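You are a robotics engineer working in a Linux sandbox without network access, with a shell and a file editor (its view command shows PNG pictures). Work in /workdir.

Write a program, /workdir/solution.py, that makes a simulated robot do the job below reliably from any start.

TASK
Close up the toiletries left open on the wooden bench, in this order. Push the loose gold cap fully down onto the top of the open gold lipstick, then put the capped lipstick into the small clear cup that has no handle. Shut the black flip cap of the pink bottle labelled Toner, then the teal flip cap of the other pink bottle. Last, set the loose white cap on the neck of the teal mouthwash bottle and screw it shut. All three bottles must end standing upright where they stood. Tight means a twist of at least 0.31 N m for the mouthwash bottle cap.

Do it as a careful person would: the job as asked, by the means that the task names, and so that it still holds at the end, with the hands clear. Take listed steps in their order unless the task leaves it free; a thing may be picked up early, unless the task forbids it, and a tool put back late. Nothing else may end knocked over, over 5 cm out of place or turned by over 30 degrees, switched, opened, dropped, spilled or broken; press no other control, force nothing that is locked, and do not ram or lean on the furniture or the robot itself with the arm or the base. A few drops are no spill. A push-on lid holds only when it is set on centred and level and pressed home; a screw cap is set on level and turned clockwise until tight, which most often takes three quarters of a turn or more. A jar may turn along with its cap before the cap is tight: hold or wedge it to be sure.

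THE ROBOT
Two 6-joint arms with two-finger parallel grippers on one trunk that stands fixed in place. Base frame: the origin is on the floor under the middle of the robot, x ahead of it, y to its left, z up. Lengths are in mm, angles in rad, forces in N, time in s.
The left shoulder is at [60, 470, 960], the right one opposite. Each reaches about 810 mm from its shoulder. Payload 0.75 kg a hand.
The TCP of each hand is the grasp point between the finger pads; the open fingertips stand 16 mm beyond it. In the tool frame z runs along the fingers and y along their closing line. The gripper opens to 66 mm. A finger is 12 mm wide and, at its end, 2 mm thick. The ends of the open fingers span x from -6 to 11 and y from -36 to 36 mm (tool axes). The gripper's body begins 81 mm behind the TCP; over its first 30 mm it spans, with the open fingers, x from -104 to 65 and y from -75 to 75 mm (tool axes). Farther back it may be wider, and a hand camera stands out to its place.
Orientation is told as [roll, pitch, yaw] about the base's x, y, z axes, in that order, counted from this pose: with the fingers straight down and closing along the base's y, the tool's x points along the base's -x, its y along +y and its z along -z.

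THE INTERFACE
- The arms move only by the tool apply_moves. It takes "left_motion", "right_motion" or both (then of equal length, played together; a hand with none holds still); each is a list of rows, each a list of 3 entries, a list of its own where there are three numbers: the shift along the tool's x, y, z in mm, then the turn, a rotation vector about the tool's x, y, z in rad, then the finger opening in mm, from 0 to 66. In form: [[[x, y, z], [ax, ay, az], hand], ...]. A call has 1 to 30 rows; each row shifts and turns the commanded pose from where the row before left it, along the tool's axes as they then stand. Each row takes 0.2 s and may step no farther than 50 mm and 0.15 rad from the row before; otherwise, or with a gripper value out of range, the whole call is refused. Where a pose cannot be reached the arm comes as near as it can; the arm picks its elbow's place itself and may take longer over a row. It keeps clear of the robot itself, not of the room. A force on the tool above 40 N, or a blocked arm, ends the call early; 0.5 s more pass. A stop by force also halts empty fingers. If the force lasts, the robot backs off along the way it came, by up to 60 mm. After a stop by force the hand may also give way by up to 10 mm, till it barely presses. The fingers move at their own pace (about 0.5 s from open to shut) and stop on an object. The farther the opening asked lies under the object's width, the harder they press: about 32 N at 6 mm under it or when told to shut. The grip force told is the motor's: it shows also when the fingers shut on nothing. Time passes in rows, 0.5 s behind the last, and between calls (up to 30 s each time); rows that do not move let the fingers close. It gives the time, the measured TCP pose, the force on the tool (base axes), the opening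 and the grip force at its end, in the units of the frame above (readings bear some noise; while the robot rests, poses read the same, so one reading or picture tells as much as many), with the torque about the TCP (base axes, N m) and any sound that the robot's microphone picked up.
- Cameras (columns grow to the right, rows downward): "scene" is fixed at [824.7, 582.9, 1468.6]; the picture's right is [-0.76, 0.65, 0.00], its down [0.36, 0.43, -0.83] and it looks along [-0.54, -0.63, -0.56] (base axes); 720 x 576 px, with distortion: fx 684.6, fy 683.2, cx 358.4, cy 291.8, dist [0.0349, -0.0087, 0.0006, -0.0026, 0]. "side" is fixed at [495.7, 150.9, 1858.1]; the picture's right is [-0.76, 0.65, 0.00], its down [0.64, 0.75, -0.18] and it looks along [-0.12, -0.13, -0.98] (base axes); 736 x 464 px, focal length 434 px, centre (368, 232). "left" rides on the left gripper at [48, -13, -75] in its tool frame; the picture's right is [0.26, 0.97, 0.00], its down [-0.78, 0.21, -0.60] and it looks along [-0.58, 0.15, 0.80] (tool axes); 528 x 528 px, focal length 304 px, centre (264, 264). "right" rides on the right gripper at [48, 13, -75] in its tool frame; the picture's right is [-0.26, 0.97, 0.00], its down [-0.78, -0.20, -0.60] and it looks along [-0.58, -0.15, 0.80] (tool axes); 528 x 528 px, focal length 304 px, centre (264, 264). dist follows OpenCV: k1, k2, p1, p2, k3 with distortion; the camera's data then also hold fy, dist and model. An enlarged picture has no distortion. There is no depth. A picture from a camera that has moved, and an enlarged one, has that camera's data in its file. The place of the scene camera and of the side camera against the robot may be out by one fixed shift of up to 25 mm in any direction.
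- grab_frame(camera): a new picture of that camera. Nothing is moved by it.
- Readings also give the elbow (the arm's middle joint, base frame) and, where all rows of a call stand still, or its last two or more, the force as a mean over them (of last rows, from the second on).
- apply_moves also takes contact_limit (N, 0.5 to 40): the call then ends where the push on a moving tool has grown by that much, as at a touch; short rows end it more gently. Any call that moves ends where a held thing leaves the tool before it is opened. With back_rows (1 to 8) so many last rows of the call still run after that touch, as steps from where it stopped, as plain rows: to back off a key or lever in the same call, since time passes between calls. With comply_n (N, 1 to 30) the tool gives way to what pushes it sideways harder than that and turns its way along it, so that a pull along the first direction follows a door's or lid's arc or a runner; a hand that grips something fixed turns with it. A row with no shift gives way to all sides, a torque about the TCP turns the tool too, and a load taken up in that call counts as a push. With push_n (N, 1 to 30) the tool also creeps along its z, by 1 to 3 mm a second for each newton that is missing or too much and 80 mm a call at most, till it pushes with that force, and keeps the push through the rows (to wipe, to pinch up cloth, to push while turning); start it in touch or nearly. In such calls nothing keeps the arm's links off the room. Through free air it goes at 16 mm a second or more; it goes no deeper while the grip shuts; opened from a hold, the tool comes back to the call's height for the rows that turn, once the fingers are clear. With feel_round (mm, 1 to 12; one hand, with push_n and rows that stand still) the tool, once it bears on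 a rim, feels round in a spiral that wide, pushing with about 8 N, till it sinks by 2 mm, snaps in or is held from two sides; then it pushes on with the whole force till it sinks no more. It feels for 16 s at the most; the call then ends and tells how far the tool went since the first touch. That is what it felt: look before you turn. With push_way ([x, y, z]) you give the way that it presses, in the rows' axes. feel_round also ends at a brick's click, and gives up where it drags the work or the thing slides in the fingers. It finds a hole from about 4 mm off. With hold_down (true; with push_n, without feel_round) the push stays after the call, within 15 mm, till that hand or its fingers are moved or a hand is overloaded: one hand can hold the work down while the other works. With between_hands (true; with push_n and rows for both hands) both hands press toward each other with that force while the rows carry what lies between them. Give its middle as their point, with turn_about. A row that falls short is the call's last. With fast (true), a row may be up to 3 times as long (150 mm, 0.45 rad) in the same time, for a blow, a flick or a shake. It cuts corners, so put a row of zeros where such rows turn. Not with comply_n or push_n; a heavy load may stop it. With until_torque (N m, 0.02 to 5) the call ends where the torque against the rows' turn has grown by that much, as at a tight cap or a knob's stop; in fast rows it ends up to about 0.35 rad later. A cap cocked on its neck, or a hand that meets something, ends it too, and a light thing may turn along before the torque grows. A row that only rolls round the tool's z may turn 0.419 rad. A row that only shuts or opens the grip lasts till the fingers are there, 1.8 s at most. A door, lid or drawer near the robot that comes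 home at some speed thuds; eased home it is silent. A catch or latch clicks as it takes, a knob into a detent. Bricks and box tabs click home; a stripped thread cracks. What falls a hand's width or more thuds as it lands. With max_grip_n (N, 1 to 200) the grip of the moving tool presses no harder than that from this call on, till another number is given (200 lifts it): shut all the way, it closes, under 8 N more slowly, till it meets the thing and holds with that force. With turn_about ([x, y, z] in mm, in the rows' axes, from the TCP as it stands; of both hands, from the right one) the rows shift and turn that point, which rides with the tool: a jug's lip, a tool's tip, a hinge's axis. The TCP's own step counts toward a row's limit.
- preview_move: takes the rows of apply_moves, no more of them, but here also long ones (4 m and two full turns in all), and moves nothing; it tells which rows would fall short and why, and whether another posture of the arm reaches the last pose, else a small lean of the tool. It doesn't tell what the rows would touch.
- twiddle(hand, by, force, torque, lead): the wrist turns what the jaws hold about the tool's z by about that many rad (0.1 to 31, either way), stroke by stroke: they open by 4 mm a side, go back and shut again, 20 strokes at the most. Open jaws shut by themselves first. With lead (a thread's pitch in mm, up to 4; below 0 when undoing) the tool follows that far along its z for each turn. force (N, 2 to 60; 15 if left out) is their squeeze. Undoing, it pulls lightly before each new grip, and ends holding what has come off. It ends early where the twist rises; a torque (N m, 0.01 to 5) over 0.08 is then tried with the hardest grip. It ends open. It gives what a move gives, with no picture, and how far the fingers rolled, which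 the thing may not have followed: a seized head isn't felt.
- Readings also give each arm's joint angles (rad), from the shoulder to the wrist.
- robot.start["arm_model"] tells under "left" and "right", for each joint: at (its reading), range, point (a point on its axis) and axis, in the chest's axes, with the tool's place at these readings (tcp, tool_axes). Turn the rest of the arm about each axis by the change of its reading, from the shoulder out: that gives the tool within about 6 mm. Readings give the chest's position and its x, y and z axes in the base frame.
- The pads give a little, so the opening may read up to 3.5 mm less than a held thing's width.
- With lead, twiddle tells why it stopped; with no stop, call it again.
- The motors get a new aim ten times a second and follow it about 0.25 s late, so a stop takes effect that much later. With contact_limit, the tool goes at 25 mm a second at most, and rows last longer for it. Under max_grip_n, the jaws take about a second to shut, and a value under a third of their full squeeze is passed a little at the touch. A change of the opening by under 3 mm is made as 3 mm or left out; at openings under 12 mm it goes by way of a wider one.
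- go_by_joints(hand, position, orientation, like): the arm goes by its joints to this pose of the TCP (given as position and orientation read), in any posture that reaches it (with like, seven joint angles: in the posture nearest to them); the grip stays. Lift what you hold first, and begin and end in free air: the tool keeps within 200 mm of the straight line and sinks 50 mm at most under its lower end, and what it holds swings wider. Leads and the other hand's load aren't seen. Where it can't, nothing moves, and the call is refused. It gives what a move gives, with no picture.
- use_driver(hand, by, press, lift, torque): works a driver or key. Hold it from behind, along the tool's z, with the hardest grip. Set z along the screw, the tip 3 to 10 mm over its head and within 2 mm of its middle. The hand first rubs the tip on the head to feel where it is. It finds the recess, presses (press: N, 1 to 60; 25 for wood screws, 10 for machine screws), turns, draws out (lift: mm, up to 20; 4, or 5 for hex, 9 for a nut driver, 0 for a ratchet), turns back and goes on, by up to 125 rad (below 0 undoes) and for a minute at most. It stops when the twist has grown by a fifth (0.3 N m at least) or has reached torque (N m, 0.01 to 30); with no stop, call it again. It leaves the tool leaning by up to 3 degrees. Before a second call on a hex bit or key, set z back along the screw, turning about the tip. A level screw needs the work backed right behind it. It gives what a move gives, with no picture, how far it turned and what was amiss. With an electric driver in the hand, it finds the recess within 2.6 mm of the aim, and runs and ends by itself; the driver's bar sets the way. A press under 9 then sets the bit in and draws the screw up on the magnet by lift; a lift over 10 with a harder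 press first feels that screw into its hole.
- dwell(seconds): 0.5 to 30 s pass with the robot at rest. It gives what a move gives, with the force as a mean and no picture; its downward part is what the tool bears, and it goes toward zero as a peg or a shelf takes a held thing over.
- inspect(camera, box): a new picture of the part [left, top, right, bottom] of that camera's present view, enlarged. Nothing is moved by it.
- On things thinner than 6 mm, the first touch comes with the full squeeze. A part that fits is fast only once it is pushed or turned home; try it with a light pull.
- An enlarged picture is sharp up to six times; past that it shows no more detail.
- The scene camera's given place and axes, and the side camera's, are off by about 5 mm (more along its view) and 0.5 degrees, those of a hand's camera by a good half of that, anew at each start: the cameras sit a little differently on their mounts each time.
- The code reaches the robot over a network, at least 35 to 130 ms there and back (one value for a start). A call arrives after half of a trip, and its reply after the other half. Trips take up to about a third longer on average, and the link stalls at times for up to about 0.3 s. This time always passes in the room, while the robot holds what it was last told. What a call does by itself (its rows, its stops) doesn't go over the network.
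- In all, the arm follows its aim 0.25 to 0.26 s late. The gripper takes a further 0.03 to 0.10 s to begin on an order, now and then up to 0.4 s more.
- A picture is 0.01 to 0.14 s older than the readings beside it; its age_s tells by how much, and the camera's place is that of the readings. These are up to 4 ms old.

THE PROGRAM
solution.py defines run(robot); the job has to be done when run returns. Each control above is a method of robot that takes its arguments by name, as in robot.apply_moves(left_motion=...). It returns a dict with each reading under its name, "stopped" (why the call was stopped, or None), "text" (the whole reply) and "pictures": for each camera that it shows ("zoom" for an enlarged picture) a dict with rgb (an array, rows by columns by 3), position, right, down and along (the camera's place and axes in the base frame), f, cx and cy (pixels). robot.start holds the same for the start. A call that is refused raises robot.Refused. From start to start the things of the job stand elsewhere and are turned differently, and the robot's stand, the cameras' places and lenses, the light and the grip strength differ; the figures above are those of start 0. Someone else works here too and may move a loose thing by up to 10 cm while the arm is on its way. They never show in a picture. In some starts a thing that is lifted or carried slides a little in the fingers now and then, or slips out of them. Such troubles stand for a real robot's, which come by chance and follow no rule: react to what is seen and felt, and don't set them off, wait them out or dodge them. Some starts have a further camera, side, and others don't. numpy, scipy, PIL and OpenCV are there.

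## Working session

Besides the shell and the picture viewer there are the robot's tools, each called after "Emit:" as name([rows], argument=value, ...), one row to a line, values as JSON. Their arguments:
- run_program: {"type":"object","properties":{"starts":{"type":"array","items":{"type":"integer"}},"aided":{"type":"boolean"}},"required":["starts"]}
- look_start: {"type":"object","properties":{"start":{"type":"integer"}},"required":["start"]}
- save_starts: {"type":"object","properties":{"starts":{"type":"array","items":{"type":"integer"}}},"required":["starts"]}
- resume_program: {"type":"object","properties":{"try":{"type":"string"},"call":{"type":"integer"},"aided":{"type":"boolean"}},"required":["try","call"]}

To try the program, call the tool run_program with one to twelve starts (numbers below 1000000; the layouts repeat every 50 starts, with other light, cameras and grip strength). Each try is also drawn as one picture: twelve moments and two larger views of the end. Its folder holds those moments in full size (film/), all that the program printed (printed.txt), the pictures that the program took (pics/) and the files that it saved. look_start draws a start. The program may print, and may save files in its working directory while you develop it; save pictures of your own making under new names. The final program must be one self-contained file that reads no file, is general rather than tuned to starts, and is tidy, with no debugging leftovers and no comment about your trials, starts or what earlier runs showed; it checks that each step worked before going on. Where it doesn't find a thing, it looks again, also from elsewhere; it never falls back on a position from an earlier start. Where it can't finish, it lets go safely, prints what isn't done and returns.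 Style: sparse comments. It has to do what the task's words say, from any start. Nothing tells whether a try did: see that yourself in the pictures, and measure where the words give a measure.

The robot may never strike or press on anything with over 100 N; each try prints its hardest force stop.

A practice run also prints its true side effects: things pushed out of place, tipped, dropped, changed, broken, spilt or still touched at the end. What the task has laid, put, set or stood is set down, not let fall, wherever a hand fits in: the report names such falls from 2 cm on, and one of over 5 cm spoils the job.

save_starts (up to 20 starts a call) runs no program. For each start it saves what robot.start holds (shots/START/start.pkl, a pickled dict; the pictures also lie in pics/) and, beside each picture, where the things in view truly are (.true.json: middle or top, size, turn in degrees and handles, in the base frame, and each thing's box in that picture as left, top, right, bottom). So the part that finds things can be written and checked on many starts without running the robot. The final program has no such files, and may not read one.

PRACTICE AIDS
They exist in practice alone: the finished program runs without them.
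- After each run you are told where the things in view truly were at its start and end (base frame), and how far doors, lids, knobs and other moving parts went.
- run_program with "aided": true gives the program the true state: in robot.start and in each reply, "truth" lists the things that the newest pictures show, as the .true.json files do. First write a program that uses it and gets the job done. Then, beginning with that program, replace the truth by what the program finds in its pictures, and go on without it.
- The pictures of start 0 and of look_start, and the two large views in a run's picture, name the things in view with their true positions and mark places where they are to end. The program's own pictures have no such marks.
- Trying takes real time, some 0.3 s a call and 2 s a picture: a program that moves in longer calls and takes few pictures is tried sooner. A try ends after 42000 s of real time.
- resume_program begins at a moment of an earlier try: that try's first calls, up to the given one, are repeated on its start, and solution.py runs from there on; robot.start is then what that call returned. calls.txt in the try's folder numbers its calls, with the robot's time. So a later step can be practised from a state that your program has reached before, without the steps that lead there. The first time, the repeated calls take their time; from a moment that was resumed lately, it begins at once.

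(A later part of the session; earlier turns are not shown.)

```bash
cd /workdir/dev; wc -l parts/*.py; cat go.sh build.sh sub.py; ls /tmp/press_new.txt; cat parts/a_base.py
```

```text
  484 parts/a_base.py
  188 parts/b_vision.py
  277 parts/c_arm.py
  200 parts/d_cell.py
  389 parts/e_job.py
 1538 total
#!/bin/bash
# go.sh module [tape call]
/workdir/dev/build.sh
cat > /workdir/solution.py <<F
import sys; sys.path.insert(0,'/workdir/dev')
from rec import auto
import $1
def run(robot):
    $1.main(auto(robot,'$2',${3:-0}))
F
#!/bin/bash
cat /workdir/dev/parts/[a-z]_*.py > /workdir/dev/sol.py
def sub(f,a,b):
    f='/workdir/dev/'+{'a':'parts/a_base.py','b':'parts/b_vision.py','c':'parts/c_arm.py','d':'parts/d_cell.py','e':'parts/e_job.py'}.get(f,f)
    s=open(f).read(); assert s.count(a)==1,(f,a,s.count(a)); open(f,'w').write(s.replace(a,b))
/tmp/press_new.txt
"""Close up the toiletries: cap the lipstick and put it in the cup, shut two flip caps, screw on the mouthwash cap.

Lengths are in mm, angles in rad. "World" is the base frame as calibrated from the bench's wood grain.
"""
import re

import cv2
import numpy as np
from scipy.spatial.distance import cdist
from scipy.spatial.transform import Rotation

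UP = np.array([0.0, 0.0, 1.0])
SIDES = ("left", "right")
DEG = np.pi / 180


class Trouble(Exception):
    """A step that did not work."""


# ---------------------------------------------------------------- geometry

def unit(v):
    return v / np.maximum(np.linalg.norm(v, axis=-1, keepdims=True), 1e-9)


def norm(v):
    return float(np.linalg.norm(v))


def rot(vector):
    return cv2.Rodrigues(np.asarray(vector, float))[0]


def rotvec(R):
    return Rotation.from_matrix(R).as_rotvec()


def rot_y(a):
    c, s = np.cos(a), np.sin(a)
    return np.array([[c, 0, s], [0, 1, 0], [-s, 0, c]])


def rot_z(a):
    c, s = np.cos(a), np.sin(a)
    return np.array([[c, -s, 0], [s, c, 0], [0, 0, 1]])


def flat(angle):
    return np.array([np.cos(angle), np.sin(angle), 0.0])


def bearing(v):
    return float(np.arctan2(v[1], v[0]))


def angle_between(a, b):
    return float(np.arccos(np.clip(unit(a) @ unit(b), -1, 1)))


def turn_onto(a, b):
    return rot(unit(np.cross(a, b)) * angle_between(a, b))


def attitude(heading, lean, roll=0.0):
    """Tool axes with the fingers leaning from straight down toward the heading."""
    return rot_z(heading) @ rot_y(np.pi - lean) @ rot_z(roll)


def jacobian(f, x, steps):
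    base = f(x)
    return base, np.stack([(f(x + d) - base) / s for d, s in zip(np.diag(steps), steps)], -1)


def grid(*axes):
    return np.stack(np.meshgrid(*axes, indexing="ij"), -1).reshape(-1, len(axes))


# ---------------------------------------------------------------- the arm's build

UPPER_ARM, CRANK, FOREARM, HAND = np.hypot(60, 300), np.arctan2(60, 300), 300.0, 199.7
JOINT_LOW = np.array([-2.0, -1.0, 0.52, -2.8, -1.7, -2.8])
JOINT_HIGH = np.array([2.0, 1.15, 2.8, 2.8, 2.12, 2.8])
OPEN = 66.0
PINCH = np.array([3.0, 0.0, 11.0])
CAMERA_AT = {"left": np.array([48.25, -12.72, -74.72]), "right": np.array([48.24, 12.72, -75.52])}
CAMERA_AXES = {side: Rotation.from_matrix(np.array([[0.256 * s, 0.9667, 0], [-0.7758, 0.2055 * s, -0.5966],
                                                    [-0.5767, 0.1527 * s, 0.8025]]).T).as_matrix()
               for side, s in zip(SIDES, (1, -1))}


def forward(q):
    """TCP, tool axes, elbow and wrist, from the shoulder."""
    waist = rot_z(q[0])
    elbow = waist @ rot_y(q[1] + CRANK)[:, 2] * UPPER_ARM
    R = waist @ rot_y(q[1] + q[2])
    wrist = elbow + R[:, 2] * FOREARM
    R = R @ rot_z(q[3]) @ rot_y(q[4]) @ rot_z(q[5])
    return wrist + R[:, 2] * HAND, R, elbow, wrist


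def inverse(p, R, near):
    wrist = p - R[:, 2] * HAND
    d = norm(wrist)
    if not 100 < d < UPPER_ARM + FOREARM - 0.1:
        return None
    pitch = (np.arctan2(norm(wrist[:2]), wrist[2]) - CRANK
             - np.arccos((UPPER_ARM ** 2 + d * d - FOREARM ** 2) / (2 * UPPER_ARM * d)))
    bend = CRANK + np.arccos((d * d - UPPER_ARM ** 2 - FOREARM ** 2) / (2 * UPPER_ARM * FOREARM))
    M = (rot_z(bearing(wrist)) @ rot_y(pitch + bend)).T @ R
    both = [np.array([bearing(wrist), pitch, bend, np.arctan2(s * M[1, 2], s * M[0, 2]),
                      s * np.arccos(np.clip(M[2, 2], -1, 1)), np.arctan2(s * M[2, 1], -s * M[2, 0])]) for s in (1, -1)]
    return min(both, key=lambda q: abs(q[3] - near[3]))


def loft(*sections, spacing=9.0):
    """Points on a solid given by rectangular sections (z, x0, x1, y0, y1)."""
    points = []
    for a, b in zip(sections, sections[1:]):
        for z, x0, x1, y0, y1 in np.linspace(a, b, int(abs(a[0] - b[0]) / spacing) + 2):
            xs, ys = (np.linspace(u, v, int((v - u) / spacing) + 2) for u, v in ((x0, x1), (y0, y1)))
            points += [grid(xs, [y0, y1], [z]), grid([x0, x1], ys, [z])]
    return np.unique(np.vstack(points).round(1), axis=0)


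FINGER = loft((16, -2, 9, 0, 2.5), (-20, -14, 17, 3, 17), (-36, -21, 21, 5, 25), (-52, -27, 28, 6, 27),
              (-71, -19, 19, 7, 27), spacing=7)
PALM = np.vstack([loft((-71, -19, 19, -76, 76), (-100, -20, 31, -76, 76), spacing=13),
                  loft((-84, -40, -20, -16, 16), (-133, -62, 14, -16, 16), spacing=13),
                  loft((-92, -104, -95, -24, 24), (-114, -115, -60, -24, 24), (-137, -78, -68, -24, 24), spacing=13),
                  loft((-66, 40, 65, -27, 27), (-92, 30, 65, -27, 27), spacing=13),
                  loft((-140, -24, 24, -29, 29), (-220, -28, 28, -29, 29), spacing=18)])


def fingers(opening):
    one = FINGER + [0, opening / 2, 0]
    return np.vstack([one, one * [1, -1, 1]])


def finger_edges(opening):
    """Points on the fingers' outline as the hand camera sees it, their tangents and the side that is dark."""
    points, tangents, dark = [], [], []
    for s in (1, -1):
        for a, b, count, sign in (((8.3, 2.3, 15.3), (15.5, 16.7, -19.2), 10, 1),
                                  ((-1.3, -0.1, 15.3), (-13.4, 3.2, -19.2), 10, -1),
                                  ((8.3, -0.1, 15.3), (-1.3, -0.1, 15.3), 4, -1)):
            a, b = ((np.array(v) + [0, opening / 2, 0]) * [1, s, 1] for v in (a, b))
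            points.append(a + np.linspace(0.15, 0.85, count)[:, None] * (b - a))
            tangents += [unit(b - a)] * count
            dark += [sign * s] * count
    return np.vstack(points), np.array(tangents), np.array(dark)


# ---------------------------------------------------------------- pictures

def blur(image, sigma):
    return cv2.GaussianBlur(np.asarray(image, np.float32), (0, 0), sigma)


def sample(image, uv, interpolation=cv2.INTER_LINEAR):
    """Image values at the pixel positions uv, an array of rows by columns by 2."""
    return cv2.remap(image, np.asarray(uv, np.float32), None, interpolation, borderMode=cv2.BORDER_REPLICATE)


def told_pose(picture):
    axes = np.array([picture["right"], picture["down"], picture["along"]], float).T
    return np.array(picture["position"], float), Rotation.from_matrix(axes).as_matrix()


class View:
    """A picture with the pose of its camera."""

    def __init__(self, picture, p, R):
        self.picture, self.rgb, self.p, self.R = picture, picture["rgb"], p, R
        self.f = picture["f"]
        self.K = np.array([[self.f, 0, picture["cx"] - 0.5], [0, picture.get("fy", self.f), picture["cy"] - 0.5],
                           [0, 0, 1]])
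        self.size = np.array(self.rgb.shape[1::-1])
        self.hidden = np.zeros(self.rgb.shape[:2], np.uint8)
        self.cache, self.tones = {}, None

    def project(self, points):
        d = (points - self.p) @ self.R
        depth = np.maximum(d[..., 2], 1e-3)
        x, y = d[..., 0] / depth, d[..., 1] / depth
        if self.picture.get("dist") is not None:
            k1, k2, p1, p2, k3 = self.picture["dist"]
            r2 = np.minimum(x * x + y * y, 2.0)
            s = 1 + r2 * (k1 + r2 * (k2 + r2 * k3))
            x, y = x * s + 2 * p1 * x * y + p2 * (r2 + 2 * x * x), y * s + p1 * (r2 + 2 * y * y) + 2 * p2 * x * y
        return np.clip(np.stack([x * self.K[0, 0] + self.K[0, 2], y * self.K[1, 1] + self.K[1, 2]], -1), -2e4, 2e4)

    def scale(self, point):
        """Pixels to the millimetre."""
        return self.f / max((point - self.p) @ self.R[:, 2], 20)

    def hide(self, points, margin=1):
        hull = cv2.convexHull(self.project(points[(points - self.p) @ self.R[:, 2] > 8]).astype(np.int32))
        cv2.fillConvexPoly(self.hidden, hull, 1)
        cv2.polylines(self.hidden, [hull], True, 1, 2 * margin)

    def shows(self, uv):
        at = np.clip(uv, 0, self.size - 1).astype(int)
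        return ((uv >= 2) & (uv <= self.size - 3)).all(-1) & (self.hidden[at[..., 1], at[..., 0]] == 0)

    def levels(self, sigma):
        return np.log(blur(self.rgb, max(sigma, 0.6)) + 20)

    def likeness(self, colour, uv):
        """How like a colour the picture is at these pixels, from 0 to 1."""
        if self.tones is None:
            self.tones, wood = tones_of(self.rgb), wood_mask(self.rgb)
            self.tones -= np.median(self.tones[wood], 0) if wood.sum() > 2000 else np.float32([0.15, 0.26, 5.2])
        at = np.clip(uv + 0.5, 0, self.size - 1).astype(int)
        return np.exp(-0.3 * (((self.tones[at[..., 1], at[..., 0]] - colour[:3]) / colour[3:]) ** 2).sum(-1))

    def edge_ways(self, slack):
        """The direction of each pixel's edge as a vector at twice the angle; short where there is no edge."""
        slack = 1.4 ** round(np.log(max(slack, 1)) / np.log(1.4))
        if slack not in self.cache:
            gy, gx = np.gradient(self.levels(0.6 * slack), axis=(0, 1))
            xx, xy, yy = (blur((a * b).sum(2), 0.6 * slack) for a, b in ((gx, gx), (gx, gy), (gy, gy)))
            self.cache[slack] = np.dstack([xx - yy, 2 * xy]) / (xx + yy + np.float32(0.03 / slack) ** 2)[..., None]
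        return self.cache[slack]

    def normals(self, points, tangents):
        uv = self.project(points)
        return uv, unit(self.project(points + 0.1 * tangents) - uv)[:, ::-1] * [1, -1]


def plane_to_rays(p, R, height):
    return R.T @ np.array([[1, 0, -p[0]], [0, 1, -p[1]], [0, 0, height - p[2]]])


def mapped(H, points):
    out = np.c_[points, np.ones(len(points))] @ H.T
    return out[:, :2] / out[:, 2:]


def peaks(strength, offsets):
    """Position and height of each row's highest peak."""
    i = strength[:, 1:-1].argmax(1) + 1
    before, top, after = (strength[np.arange(len(i)), i + k] for k in (-1, 0, 1))
    shift = np.clip(0.5 * (before - after) / np.minimum(before - 2 * top + after, -1e-6), -1, 1)
    return offsets[i] + shift * (offsets[1] - offsets[0]), top


def fit_mount(side, pictures, opening):
    """The hand camera's pose in the tool frame, from the outline of the fingers."""
    at, axes = CAMERA_AT[side], CAMERA_AXES[side]
    grey = np.mean([picture["rgb"].mean(2) for picture in pictures], 0)
    points, tangents, dark = finger_edges(opening)

    def view(x):
        return View(pictures[0], at + axes @ x[:3], axes @ rot(x[3:]))

    told = view(np.zeros(6))
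    outward = told.normals(points, tangents)[1] * dark[:, None]
    shifts = grid(np.arange(-7, 7.1, 0.7), np.arange(-7, 7.1, 0.7), np.arange(-16, 16.1, 2))
    uv = told.project(points - (shifts @ axes.T)[:, None])
    level = np.log(blur(grey, 1.5) + 15)
    contrast = np.clip(sample(level, uv + 2 * outward) - sample(level, uv - 2 * outward), -0.8, 0.8).mean(1)
    x = np.r_[shifts[contrast.argmax()], 0, 0, 0]
    spread = np.array([3, 3, 6, 0.25 * DEG, 0.25 * DEG, 0.25 * DEG])
    for reach in (5, 4, 3, 2, 2):
        offsets = np.arange(-reach, reach + 0.1, 0.5)
        uv, J = jacobian(lambda v: view(v).project(points), x, spread * 1e-3)
        profile = sample(blur(grey, 0.7), uv[:, None] + outward[:, None] * offsets[:, None], cv2.INTER_CUBIC)
        miss, strength = peaks(np.gradient(profile, axis=1), offsets)
        J = np.einsum("ni,nij->nj", outward, J)
        weight = (strength > 3) * 25 / (1 + (4 * miss / reach) ** 2)
        x = x + np.linalg.solve(J.T * weight @ J + np.diag(spread ** -2), J.T @ (weight * miss) - x / spread ** 2)
    if np.mean((abs(miss) < 0.6) & (strength > 3)) < 0.7:
        raise Trouble(f"the {side} hand's camera does not show its fingers clearly")
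    return view(x).p, view(x).R


# ---------------------------------------------------------------- calibration from the wood grain

def tones_of(rgb):
    red, green, blue = np.log(blur(rgb, 0.8) + 8).transpose(2, 0, 1)
    return np.dstack([red - green, green - blue, green])


def wood_mask(rgb):
    tones = tones_of(rgb)
    warm = (tones > [0.04, 0.08, 4.2]).all(2)
    if warm.sum() < 100:
        return warm
    warm &= tones[..., 2] >= np.percentile(tones[warm][:, 2], 70) - 0.4
    like = (abs(tones - np.median(tones[warm], 0)) < [0.1, 0.17, 0.4]).all(2) & (tones[..., 2] < np.log(261))
    return cv2.erode(like.astype(np.uint8), np.ones((5, 5), np.uint8)) > 0


def grain(rgb, mask, fine):
    level, weight = np.log(rgb[..., 1:].mean(2, dtype=np.float32) + 5), mask.astype(np.float32)

    def mean(image, sigma):
        return blur(image * weight, sigma) / (blur(weight, sigma) + 1e-4)

    detail = (mean(level, fine) - mean(level, 4 * fine)) * weight
    return detail / np.sqrt(mean(detail ** 2, 12) + 1e-5)


def warp_basis(uv):
    u, v = uv.T
    one, zero = np.ones(len(u)), np.zeros(len(u))
    return np.stack([np.c_[one, u, v, zero, zero, zero, u * u, u * v], np.c_[zero, zero, zero, one, u, v, u * v, v * v]], 1)


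class BenchMap:
    """The scene camera's pictures laid out on the bench, 1 mm a pixel."""
    ORIGIN, SIZE = (220, -620), (600, 1280)

    def __init__(self, zooms, height):
        p, R = told_pose(zooms[0])
        self.to_rays = plane_to_rays(p, R, height) @ [[1, 0, self.ORIGIN[0]], [0, 1, self.ORIGIN[1]], [0, 0, 1]]
        self.rgb = np.zeros(self.SIZE[::-1] + (3,), np.uint8)
        for zoom in zooms:
            tile = self.lay_out(cv2.GaussianBlur(zoom["rgb"], (0, 0), 0.8), View(zoom, p, R).K @ self.to_rays)
            self.rgb = np.maximum(self.rgb, tile)
        self.mask = wood_mask(self.rgb)
        self.grain = {fine: grain(self.rgb, self.mask, fine) for fine in (1, 2)}

    def lay_out(self, rgb, H):
        out = cv2.warpPerspective(rgb, H, self.SIZE, flags=cv2.INTER_LINEAR | cv2.WARP_INVERSE_MAP)
        out[H[2, 0] * np.arange(self.SIZE[0]) + H[2, 1] * np.arange(self.SIZE[1])[:, None] + H[2, 2] < 20] = 0
        return out

    def search(self, rgb, H):
        """Improve a homography from the map to a picture that may be several centimetres out."""
        laid = self.lay_out(rgb, H)
        mask = wood_mask(laid)
        detail, pairs = grain(laid, mask, 1), []
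        for i in range(0, self.SIZE[1] - 72, 24):
            for j in range(0, self.SIZE[0] - 48, 24):
                if mask[i:i + 72, j:j + 48].mean() > 0.6:
                    patch, i0, j0 = detail[i:i + 72, j:j + 48], max(i - 75, 0), max(j - 75, 0)
                    score = cv2.matchTemplate(self.grain[1][i0:i + 147, j0:j + 123], patch, cv2.TM_CCORR)
                    _, best, _, (dj, di) = cv2.minMaxLoc(score)
                    if best > 0.3 * (patch ** 2).sum():
                        pairs.append((j0 + dj + 24, i0 + di + 36, j + 24, i + 36))
        if len(pairs) < 12:
            return H
        squash, pairs = np.diag([1, 0.4, 1]), np.array(pairs) * [1, 0.4, 1, 0.4]
        change = cv2.findHomography(pairs[:, :2], pairs[:, 2:], cv2.RANSAC, 2.0, maxIters=5000)[0]
        return H if change is None else H @ np.linalg.inv(squash) @ change @ squash

    def match(self, rgb, H, scales):
        """Four map points, their places in the picture and the covariance of that, or None."""
        corners = np.array([[-1, -1], [1, -1], [1, 1], [-1, 1.0]])
        from_corners = np.linalg.inv(warp_basis(corners).reshape(8, 8))
        for fine in scales:
            for _ in range(7):
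                laid = self.lay_out(rgb, H)
                mask = wood_mask(laid) & self.mask
                if mask.sum() < 4000:
                    return None
                x, y, w, h = cv2.boundingRect(mask.astype(np.uint8))
                box = np.s_[y:y + h, x:x + w]
                seen, known = grain(laid[box], mask[box], fine), self.grain[fine][box]
                rows, columns = (2 * k for k in np.nonzero(mask[box][::2, ::2]))
                at = np.c_[columns + x, rows + y]
                middle, half = at.mean(0), at.std(0) * 0.8 + 1
                slope = np.stack(np.gradient((seen + known) / 2)[::-1], -1)[rows, columns]
                J = np.einsum("ni,nij->nj", slope, warp_basis((at - middle) / half)) @ from_corners
                miss = (known - seen)[rows, columns]
                agreement = blur(seen * known, 10)[rows, columns]
                weight = np.clip(agreement - 0.15, 0.02, 1) / (1 + miss ** 2)
                information = J.T * weight @ J
                step = 1.3 * np.linalg.solve(information + np.eye(8), J.T @ (weight * miss)).reshape(4, 2)
                anchors = middle + corners * half
                H = H @ cv2.getPerspectiveTransform(np.float32(anchors), np.float32(anchors + step))
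                if abs(step).max() < 0.06:
                    break
        if np.corrcoef(seen[rows, columns], known[rows, columns])[0, 1] < 0.35:
            return None
        return anchors, mapped(H, anchors), np.linalg.inv(information / 12 + np.eye(8) / 25) + 0.01 * np.eye(8)


class Calibration:
    """Where the scene camera, the bench and the hands truly are, as against the readings."""
    # scene camera's shift and turn, bench height; for each arm joint offsets, sag, shoulder shift, camera's turn
    SPREAD = np.r_[[14] * 3, [0.5 * DEG] * 3, 30,
                   np.tile(np.r_[np.r_[1, 1, 1.2, 3, 3, 3, 0.4, 0.4, 0.4] * DEG, [1.5] * 3, [0.2 * DEG] * 3], 2)]
    PLAY = np.r_[np.r_[0.05, 0.08, 0.08, 0.1, 0.1, 0.1] * DEG, [0.35] * 3]
    BENCH_GUESS = 850.0

    def __init__(self, start):
        self.x = np.zeros(len(self.SPREAD))
        self.scene_told = told_pose(start["pictures"]["scene"])
        self.shoulder = {side: np.array(start["chest position"]) + start["arm_model"][side]["point"][1] for side in SIDES}
        self.mount = {side: (CAMERA_AT[side], CAMERA_AXES[side]) for side in SIDES}
        self.play = {side: np.zeros(9) for side in SIDES}
        self.sightings = []
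        self.map = None

    @property
    def bench(self):
        return self.BENCH_GUESS + self.x[6]

    def scene_pose(self, x=None):
        x = self.x if x is None else x
        return self.scene_told[0] + x[:3], rot(x[3:6]) @ self.scene_told[1]

    def errors(self, side, q, x=None, play=None):
        """Joint errors, the shoulder's place and the hand camera's turn."""
        own = (self.x if x is None else x)[7:].reshape(2, -1)[SIDES.index(side)]
        play = self.play[side] if play is None else play
        upper, fore, hand = np.sin([q[1] + CRANK, q[1] + q[2], q[1] + q[2] + q[4] * np.cos(q[3])])
        sag = np.array([0, own[6] * (upper + 0.8 * fore + 0.3 * hand - 1.2), own[7] * (fore + 0.5 * hand - 1), 0,
                        own[8] * hand * np.cos(q[3]), 0])
        return own[:6] + sag + play[:6], self.shoulder[side] + own[9:12] + play[6:], own[12:]

    def body(self, side, q, x=None, play=None):
        offsets, shoulder, _ = self.errors(side, q, x, play)
        p, R, elbow, wrist = forward(q + offsets)
        return p + shoulder, R, elbow + shoulder, wrist + shoulder

    def joints(self, side, p, R, near):
        """The readings at which the tool truly has this pose, or None."""
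        true = inverse(p - self.errors(side, near)[1], R, near)
        if true is None:
            return None
        return true - self.errors(side, true - self.errors(side, true)[0])[0]

    def camera_on_tool(self, side, x=None):
        turn = rot(self.errors(side, np.zeros(6), x)[2])
        return PINCH + turn @ (self.mount[side][0] - PINCH), turn @ self.mount[side][1]

    def camera_pose(self, side, q, x=None, play=None):
        p, R = self.body(side, q, x, play)[:2]
        at, axes = self.camera_on_tool(side, x)
        return p + R @ at, R @ axes

    def misfit(self, sighting, x, play):
        side, q, hand_rays, scene_rays, _ = sighting
        height = self.BENCH_GUESS + x[6]
        hits = [mapped(np.linalg.inv(plane_to_rays(*pose, height)), rays)
                for pose, rays in ((self.camera_pose(side, q, x, play), hand_rays), (self.scene_pose(x), scene_rays))]
        return (hits[0] - hits[1]).ravel()

    def weigh(self, sighting):
        """A sighting's misfit, its inverse covariance with the joints' play in it, and the play that explains it."""
        miss, J = jacobian(lambda play: self.misfit(sighting, self.x, play), np.zeros(9), self.PLAY * 0.1)
        weight = np.linalg.inv(sighting[4] + J * self.PLAY ** 2 @ J.T)
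        return miss, weight, -self.PLAY ** 2 * (J.T @ weight @ miss)

    def solve(self, rounds):
        for _ in range(rounds):
            information, pull = np.diag(self.SPREAD ** -2), -self.x / self.SPREAD ** 2
            for sighting in self.sightings:
                miss, weight, _ = self.weigh(sighting)
                J = jacobian(lambda x: self.misfit(sighting, x, np.zeros(9)), self.x, self.SPREAD * 1e-3)[1]
                weight = weight / np.sqrt(1 + miss @ weight @ miss / 25)
                information, pull = information + J.T @ weight @ J, pull - J.T @ weight @ miss
            self.x = self.x + np.linalg.solve(information, pull)

    def count(self, side):
        return sum(sighting[0] == side for sighting in self.sightings)

    def sight(self, side, q, picture):
        """Take in one picture of a hand camera; tells whether its grain was recognised."""
        new = self.count(side) < 3
        view = View(picture, *self.camera_pose(side, q))
        H = (view.K @ plane_to_rays(view.p, view.R, self.bench)
             @ np.linalg.inv(plane_to_rays(*self.scene_pose(), self.bench)) @ self.map.to_rays)
        close = view.f / (view.p[2] - self.bench) * 0.4
        rgb = cv2.GaussianBlur(view.rgb, (0, 0), close) if close > 0.5 else view.rgb
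        found = self.map.match(rgb, self.map.search(rgb, H) if new else H, (2, 1))
        if found is None:
            return False
        anchors, pixels, covariance = found
        sighting = (side, q, mapped(np.linalg.inv(view.K), pixels), mapped(self.map.to_rays, anchors), covariance)
        before = self.x
        self.sightings.append(sighting)
        self.solve(6 if new else 2)
        miss, weight, play = self.weigh(sighting)
        if miss @ weight @ miss > 120:
            self.x = before
            self.sightings.pop()
            return False
        self.play[side] = play
        return True
```

```bash
cd /workdir/dev; cat parts/c_arm.py; cat /tmp/press_new.txt
```

```text
# ---------------------------------------------------------------- moving

FAST, STEADY, SLOW = 38.0, 14.0, 5.0


class Arm:
    """One arm, moved in world coordinates with its joints' friction made up for. Paces are in mm a row."""
    SLACK = np.array([0.6, 0.6, 0.6, 1.0, 1.0, 5.0]) * 1e-3
    STIR = np.array([0, 7, 3, 0, 1, 0]) * 1e-3
    STIFFNESS = np.array([43, 265, 227, 10.6, 37, 10.4])

    def __init__(self, cell, side):
        self.cell, self.side, self.calibration = cell, side, cell.calibration
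        self.shoulder = self.calibration.shoulder[side]
        self.grip, self.held, self.load = OPEN, None, 0.0
        self.drag = np.zeros((2, 6))
        self.read(cell.robot.start)
        self.aim, self.anchored = self.q.copy(), False

    def read(self, reply):
        key = self.side + "_"
        self.joint_angles = list(reply[key + "joint angles"])
        near = np.array(self.joint_angles)[[0, 1, 3, 4, 5, 6]] * ([-1, 1, 1, -1, 1, -1] if self.side == "left" else 1)
        R = Rotation.from_euler("xyz", reply[key + "orientation"]).as_matrix() * [-1, 1, -1]
        q = inverse(reply[key + "position"] - self.shoulder, R, near)
        self.q = near if q is None or abs(q - near).max() > 0.05 else q
        self.opening = reply[key + "opening"]
        self.moment = np.array(reply[key + "moment"])

    @property
    def pose(self):
        return self.calibration.body(self.side, self.q)[:2]

    def point(self, on_tool):
        p, R = self.pose
        return p + R @ on_tool

    def slopes(self, on_tool):
        """Where a point of the tool is, and how each joint moves it."""
        def place(q):
            p, R = self.calibration.body(self.side, q)[:2]
            return p + R @ on_tool

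        return jacobian(place, self.q, np.full(6, 1e-4))

    def heading(self, point):
        return bearing(point - self.shoulder)

    def solve(self, point, R, on_tool=PINCH):
        """Joint readings that put a point of the tool there, or None where that is not comfortably in reach."""
        q = self.calibration.joints(self.side, point - R @ on_tool, R, np.zeros(6))
        return q if q is not None and (q > JOINT_LOW).all() and (q < JOINT_HIGH).all() else None

    def shape(self, q, opening=None):
        """The arm and what it holds, as points with radii."""
        p, R, elbow, wrist = self.calibration.body(self.side, q)
        hand = [fingers(self.opening if opening is None else opening), PALM]
        if self.held:
            hand.append(self.held.at + self.held.shape.skin @ self.held.axes.T)
        hand = p + np.vstack(hand) @ R.T
        links = np.vstack([np.linspace(wrist, elbow, 9)[1:], np.linspace(elbow, self.shoulder, 5)[1:]])
        return np.vstack([hand, links]), np.r_[np.zeros(len(hand)), 50, 55, 55, 50, [42] * 8]

    def lag(self, q, way=0):
        """Reading less aim for joints that rise (1), fall (-1) or rest in the middle of their friction band (0)."""
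        reach = norm(forward(q)[3][:2])
        rising, falling = np.array([[-2.2, 5, 0, -3, -1, -3], [1, 0.088 * reach, 12, 3.5, 3, 1.5]]) * 1e-3 + self.drag
        lever = jacobian(lambda q: forward(q)[0], q, np.full(6, 1e-4))[1][2] if self.load else 0
        return (rising + falling) / 2 + way * (rising - falling) / 2 - self.load * lever * 1e-3 / self.STIFFNESS

    def rows(self, aim, pace):
        """Rows that take the commanded pose on to these joint angles."""
        probe = [forward(q)[:2] for q in np.linspace(self.aim, aim, 5)]
        need = max(max(norm(b[0] - a[0]), 300 * norm(rotvec(a[1].T @ b[1]))) for a, b in zip(probe, probe[1:]))
        poses = [forward(q)[:2] for q in np.linspace(self.aim, aim, int(4 * need / pace) + 2)]
        self.aim = aim
        return [[(R.T @ (p_next - p)).tolist(), rotvec(R.T @ R_next).tolist(), self.grip]
                for (p, R), (p_next, R_next) in zip(poses, poses[1:])]

    def still(self, count):
        return [[[0.0] * 3, [0.0] * 3, self.grip]] * count

    def send(self, rows):
        anchored, self.anchored = self.anchored, False
        for i in range(0, len(rows), 30):
            reply = self.cell.take(self.cell.robot.apply_moves(**{self.side + "_motion": rows[i:i + 30]}))
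            if reply["stopped"]:
                self.aim = self.q.copy()
                raise Trouble(f"the {self.side} arm was stopped: {reply['stopped']}")
        self.anchored = anchored

    def follow(self, path, pace=FAST, free=True):
        """Pass through these joint readings, then rest in the middle of the friction bands."""
        rows, passed, way, idle = [], self.q, np.zeros(6), self.aim

        def aim(q, edge):
            return np.where(way == 0, idle, q - self.lag(q, way * edge))

        for q in path:
            moves = abs(q - passed) > self.SLACK
            turns = moves & (np.sign(q - passed) != way)
            way = np.where(moves, np.sign(q - passed), way)
            if turns.any():
                rows += self.rows(aim(passed, 0.8), FAST)
            passed = np.where(moves, q, passed)
            # The controller ignores very small steps, so an idle shoulder is stirred within its friction band.
            rows += self.rows(aim(passed, 1) - self.STIR * (way[1] == 0), pace)
        self.send(rows + self.still(2) + self.rows(aim(passed, 0), FAST))
        if free:
            self.drag += 0.4 * np.clip(self.q - passed, -0.01, 0.01) * np.array([way > 0, way < 0])

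    def relax(self):
        self.send(self.rows(self.q - self.lag(self.q), STEADY) + self.still(1))

    def anchor(self):
        """In free air, set the commanded pose to a known one where the arm is."""
        aim = self.q - self.lag(self.q)
        p, R = forward(aim)[:2]
        self.cell.take(self.cell.robot.go_by_joints(
            hand=self.side, position=(p + self.shoulder).tolist(), like=self.joint_angles,
            orientation=Rotation.from_matrix(R * [-1, 1, -1]).as_euler("xyz").tolist()))
        self.aim, self.anchored = aim, True

        self.grip = float(opening)
        self.send(self.still(2))

    def grasp(self, thing):
        self.set_grip(0)
        if not -5 < self.opening - 2 * thing.shape.radius < 2:
            raise Trouble(f"the {self.side} hand missed the {thing.shape.name}")
        p, R = self.pose
        thing.at, thing.axes = (thing.foot - p) @ R * [1, 0, 1], rot_y(np.arctan2(R[2, 0], R[2, 2]))
        thing.foot, self.held = None, thing

    def release(self, opening):
        self.relax()
        if self.held:
            self.held.foot = self.point(self.held.at) * [1, 1, 0] + UP * self.calibration.bench
            self.held.at, self.held = None, None
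        self.set_grip(opening)

    def holds(self):
        return self.held is not None and -5 < self.opening - 2 * self.held.shape.radius < 3

    def roll(self, angle):
        self.send(self.rows(self.aim + np.eye(6)[5] * angle, 42))

    def glide(self, target, R, on_tool=PINCH, pace=STEADY, free=True):
        """Take a point of the tool straight to the target."""
        start, axes, q, path = self.point(on_tool), self.pose[1], self.q, []
        turn = rotvec(axes.T @ R)
        for t in np.linspace(0, 1, int(max(norm(target - start), 200 * norm(turn)) / 12) + 2)[1:]:
            between = axes @ rot(t * turn)
            q = self.calibration.joints(self.side, start + t * (target - start) - between @ on_tool, between, q)
            if q is None:
                raise Trouble(f"the {self.side} arm cannot reach there")
            path.append(q)
        self.follow(path, pace, free)

    def settle(self, target, R, on_tool=PINCH, tolerance=0.8, rise=1.5, slant=UP):
        """Bring a point of the tool onto the slanting line through the target; the last bit is left to waist and wrist."""
        for _ in range(10):
            at, J = self.slopes(on_tool)
            miss = target - at
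            aside = (miss - slant * miss[2])[:2]
            if abs(miss[2]) > rise or norm(aside) > max(2.5, tolerance) or norm(rotvec(R.T @ self.pose[1])) > 1.2 * DEG:
                self.glide(target, R, on_tool, SLOW if norm(miss) < 30 else STEADY)
            elif norm(aside) > tolerance:
                step = np.zeros(6)
                step[[0, 4]] = np.linalg.lstsq((J - np.outer(slant, J[2]))[:2, [0, 4]], aside, rcond=0.1)[0]
                self.follow([self.q + step])
            else:
                return

    def dip(self, on_tool, depth):
        """Lower the hand by the shoulder alone."""
        J = self.slopes(on_tool)[1]
        self.follow([self.q - np.eye(6)[1] * depth / J[2, 1]], 3, free=False)

    def rise(self, height):
        """Go up, and toward the shoulder where the arm is too stretched for that."""
        at, R = self.point(PINCH), self.pose[1]
        for inward in np.linspace(0, 1.5 * height, 13):
            target = at + UP * height - flat(self.heading(at)) * inward
            if self.calibration.joints(self.side, target - R @ PINCH, R, self.q) is not None:
                return self.glide(target - flat(self.heading(at)) * min(inward, 3), R, free=False)

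    def press(self, on_tool, spot, forces, sound):
        """Push straight down on the spot harder and harder; tells whether the sound was heard."""
        bias = np.zeros(6)
        for force in forces:
            at, J = self.slopes(on_tool)
            if sound in self.cell.heard or norm((spot - at)[:2]) > 7 or at[2] < spot[2] - 5:
                break
            bias[[0, 4]] += 0.8 * np.linalg.lstsq(J[:2, [0, 4]], (spot - at)[:2], rcond=0.1)[0]
            lead = -force * J[2] * 1e-3 / self.STIFFNESS
            aim = self.q + lead + bias - self.lag(self.q, np.clip(lead * 300, -1, 1))
            try:
                self.send(self.rows(aim, STEADY) + self.still(force < 18))
            except Trouble:
                break
        self.relax()
        return sound in self.cell.heard

    def route(self, goal, margin):
        """A path of joint readings to the goal that keeps clear of everything and mostly above it, or None."""
        ends = self.q, goal
        least = [min(margin, self.cell.clearance(self, q) - 1) for q in ends]
        safe = self.calibration.bench + TALLEST + 20 + (self.held.shape.height if self.held else 0)

        def along(corners, step):
            return [q for a, b in zip(corners, corners[1:]) for q in np.linspace(a, b, int(abs(b - a).max() / step) + 2)]

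        def cost(corners):
            tips = np.array([forward(q)[0] for q in along(corners, 0.25)]) + self.shoulder
            low = np.clip(safe - (tips[1:, 2] + tips[:-1, 2]) / 2, 0, 60) / 60
            return (np.linalg.norm(np.diff(corners, axis=0) * [3, 3, 2, 1, 1, 0.5], axis=1).sum()
                    + low @ np.linalg.norm(np.diff(tips[:, :2], axis=0), axis=1) / 50)

        def free(corners):
            path = along(corners, 0.04)
            for q in path[2::5] + path:
                need = min([margin] + [gap + 60 * abs(q - end).max() for gap, end in zip(least, ends)])
                if (q < JOINT_LOW - 0.2).any() or (q > JOINT_HIGH + 0.06).any() or self.cell.clearance(self, q) < need:
                    return False
            return True

        lifts = [np.array([0, -a, b, 0, -c, 0]) for a, b, c in grid([0.08, 0.18, 0.32, 0.5], [0, 0.15], [0, 0.25])]
        plans = [[]] + [[end + lift] for lift in lifts for end in (*ends, (self.q + goal) / 2)]
        plans += [[self.q + a, goal + b] for a in lifts[::2] for b in lifts[::2]]
        plans += [[self.q + a, np.r_[(self.q + a)[:3], (goal + a)[3:]], goal + a] for a in lifts]
        plans += [[self.q + a, np.r_[(goal + a)[:3], (self.q + a)[3:]], goal + a] for a in lifts]
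        return next((plan[1:] for plan in sorted(([self.q] + plan + [goal] for plan in plans), key=cost) if free(plan)), None)

    def travel(self, target, R, on_tool=PINCH):
        goal = self.solve(target, R, on_tool)
        if goal is None:
            raise Trouble(f"the {self.side} arm cannot reach there")
        if not self.anchored:
            self.anchor()
        path = self.route(goal, 28) or self.route(goal, 14)
        if path is None:
            raise Trouble(f"the {self.side} arm has no clear way")
        self.calibration.play[self.side] = np.zeros(9)
        last = ([self.q] + path)[-2]
        ease = goal + (last - goal) * min(0.5, 0.03 / max(abs(last - goal).max(), 1e-6))
        self.follow(path[:-1] + [ease, goal], 26 if self.held else FAST)

    def view(self, picture):
        p, R = told_pose(picture)
        R = R @ CAMERA_AXES[self.side].T
        q = inverse(p - R @ CAMERA_AT[self.side] - self.shoulder, R, self.q)
        if q is not None and abs(q - self.q).max() < 0.05:
            self.q = q
        view = View(picture, *self.calibration.camera_pose(self.side, self.q))
        p, R = self.pose
        for finger in np.split(fingers(self.opening), 2):
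            view.hide(p + finger @ R.T)
        return view

    def look(self):
        """A picture from the hand, its pose checked against the wood grain."""
        picture = self.cell.robot.grab_frame(camera=self.side)["pictures"][self.side]
        self.view(picture)
        self.calibration.sight(self.side, self.q, picture)
        return self.view(picture)

    def zoom(self, view, points):
        """An enlarged picture of that part of the view which holds the points."""
        uv = view.project(points)
        half = np.clip(np.ptp(uv, axis=0).max() * 0.6 + 6, 44, view.size.min() / 2)
        middle = np.clip((uv.min(0) + uv.max(0)) / 2, half, view.size - half)
        box = [int(v) for v in np.r_[middle - half, middle + half]]
        return self.view(self.cell.robot.inspect(camera=self.side, box=box)["pictures"]["zoom"])
    def press(self, on_tool, spot, forces, sound):
        """Push straight down on the spot harder and harder; tells whether the sound was heard."""
        start, height, bias = self.q, self.point(on_tool)[2], np.zeros(6)
        for force in forces:
            at, J = self.slopes(on_tool)
            if sound in self.cell.heard or norm((spot - at)[:2]) > 10 or at[2] < spot[2] - 5:
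                break
            bias[[0, 3, 4]] += 0.6 * np.linalg.lstsq(J[:2, [0, 3, 4]], (spot - at)[:2], rcond=0.1)[0]
            bias[1] += (at[2] - height - J[2] @ bias) / J[2, 1]
            lead = -force * J[2] * 1e-3 / self.STIFFNESS
            try:
                self.send(self.rows(start + bias + lead - self.lag(start, np.clip(lead * 300, -1, 1)), STEADY)
                          + self.still(force < 18))
            except Trouble:
                break
        self.relax()
        return sound in self.cell.heard
```

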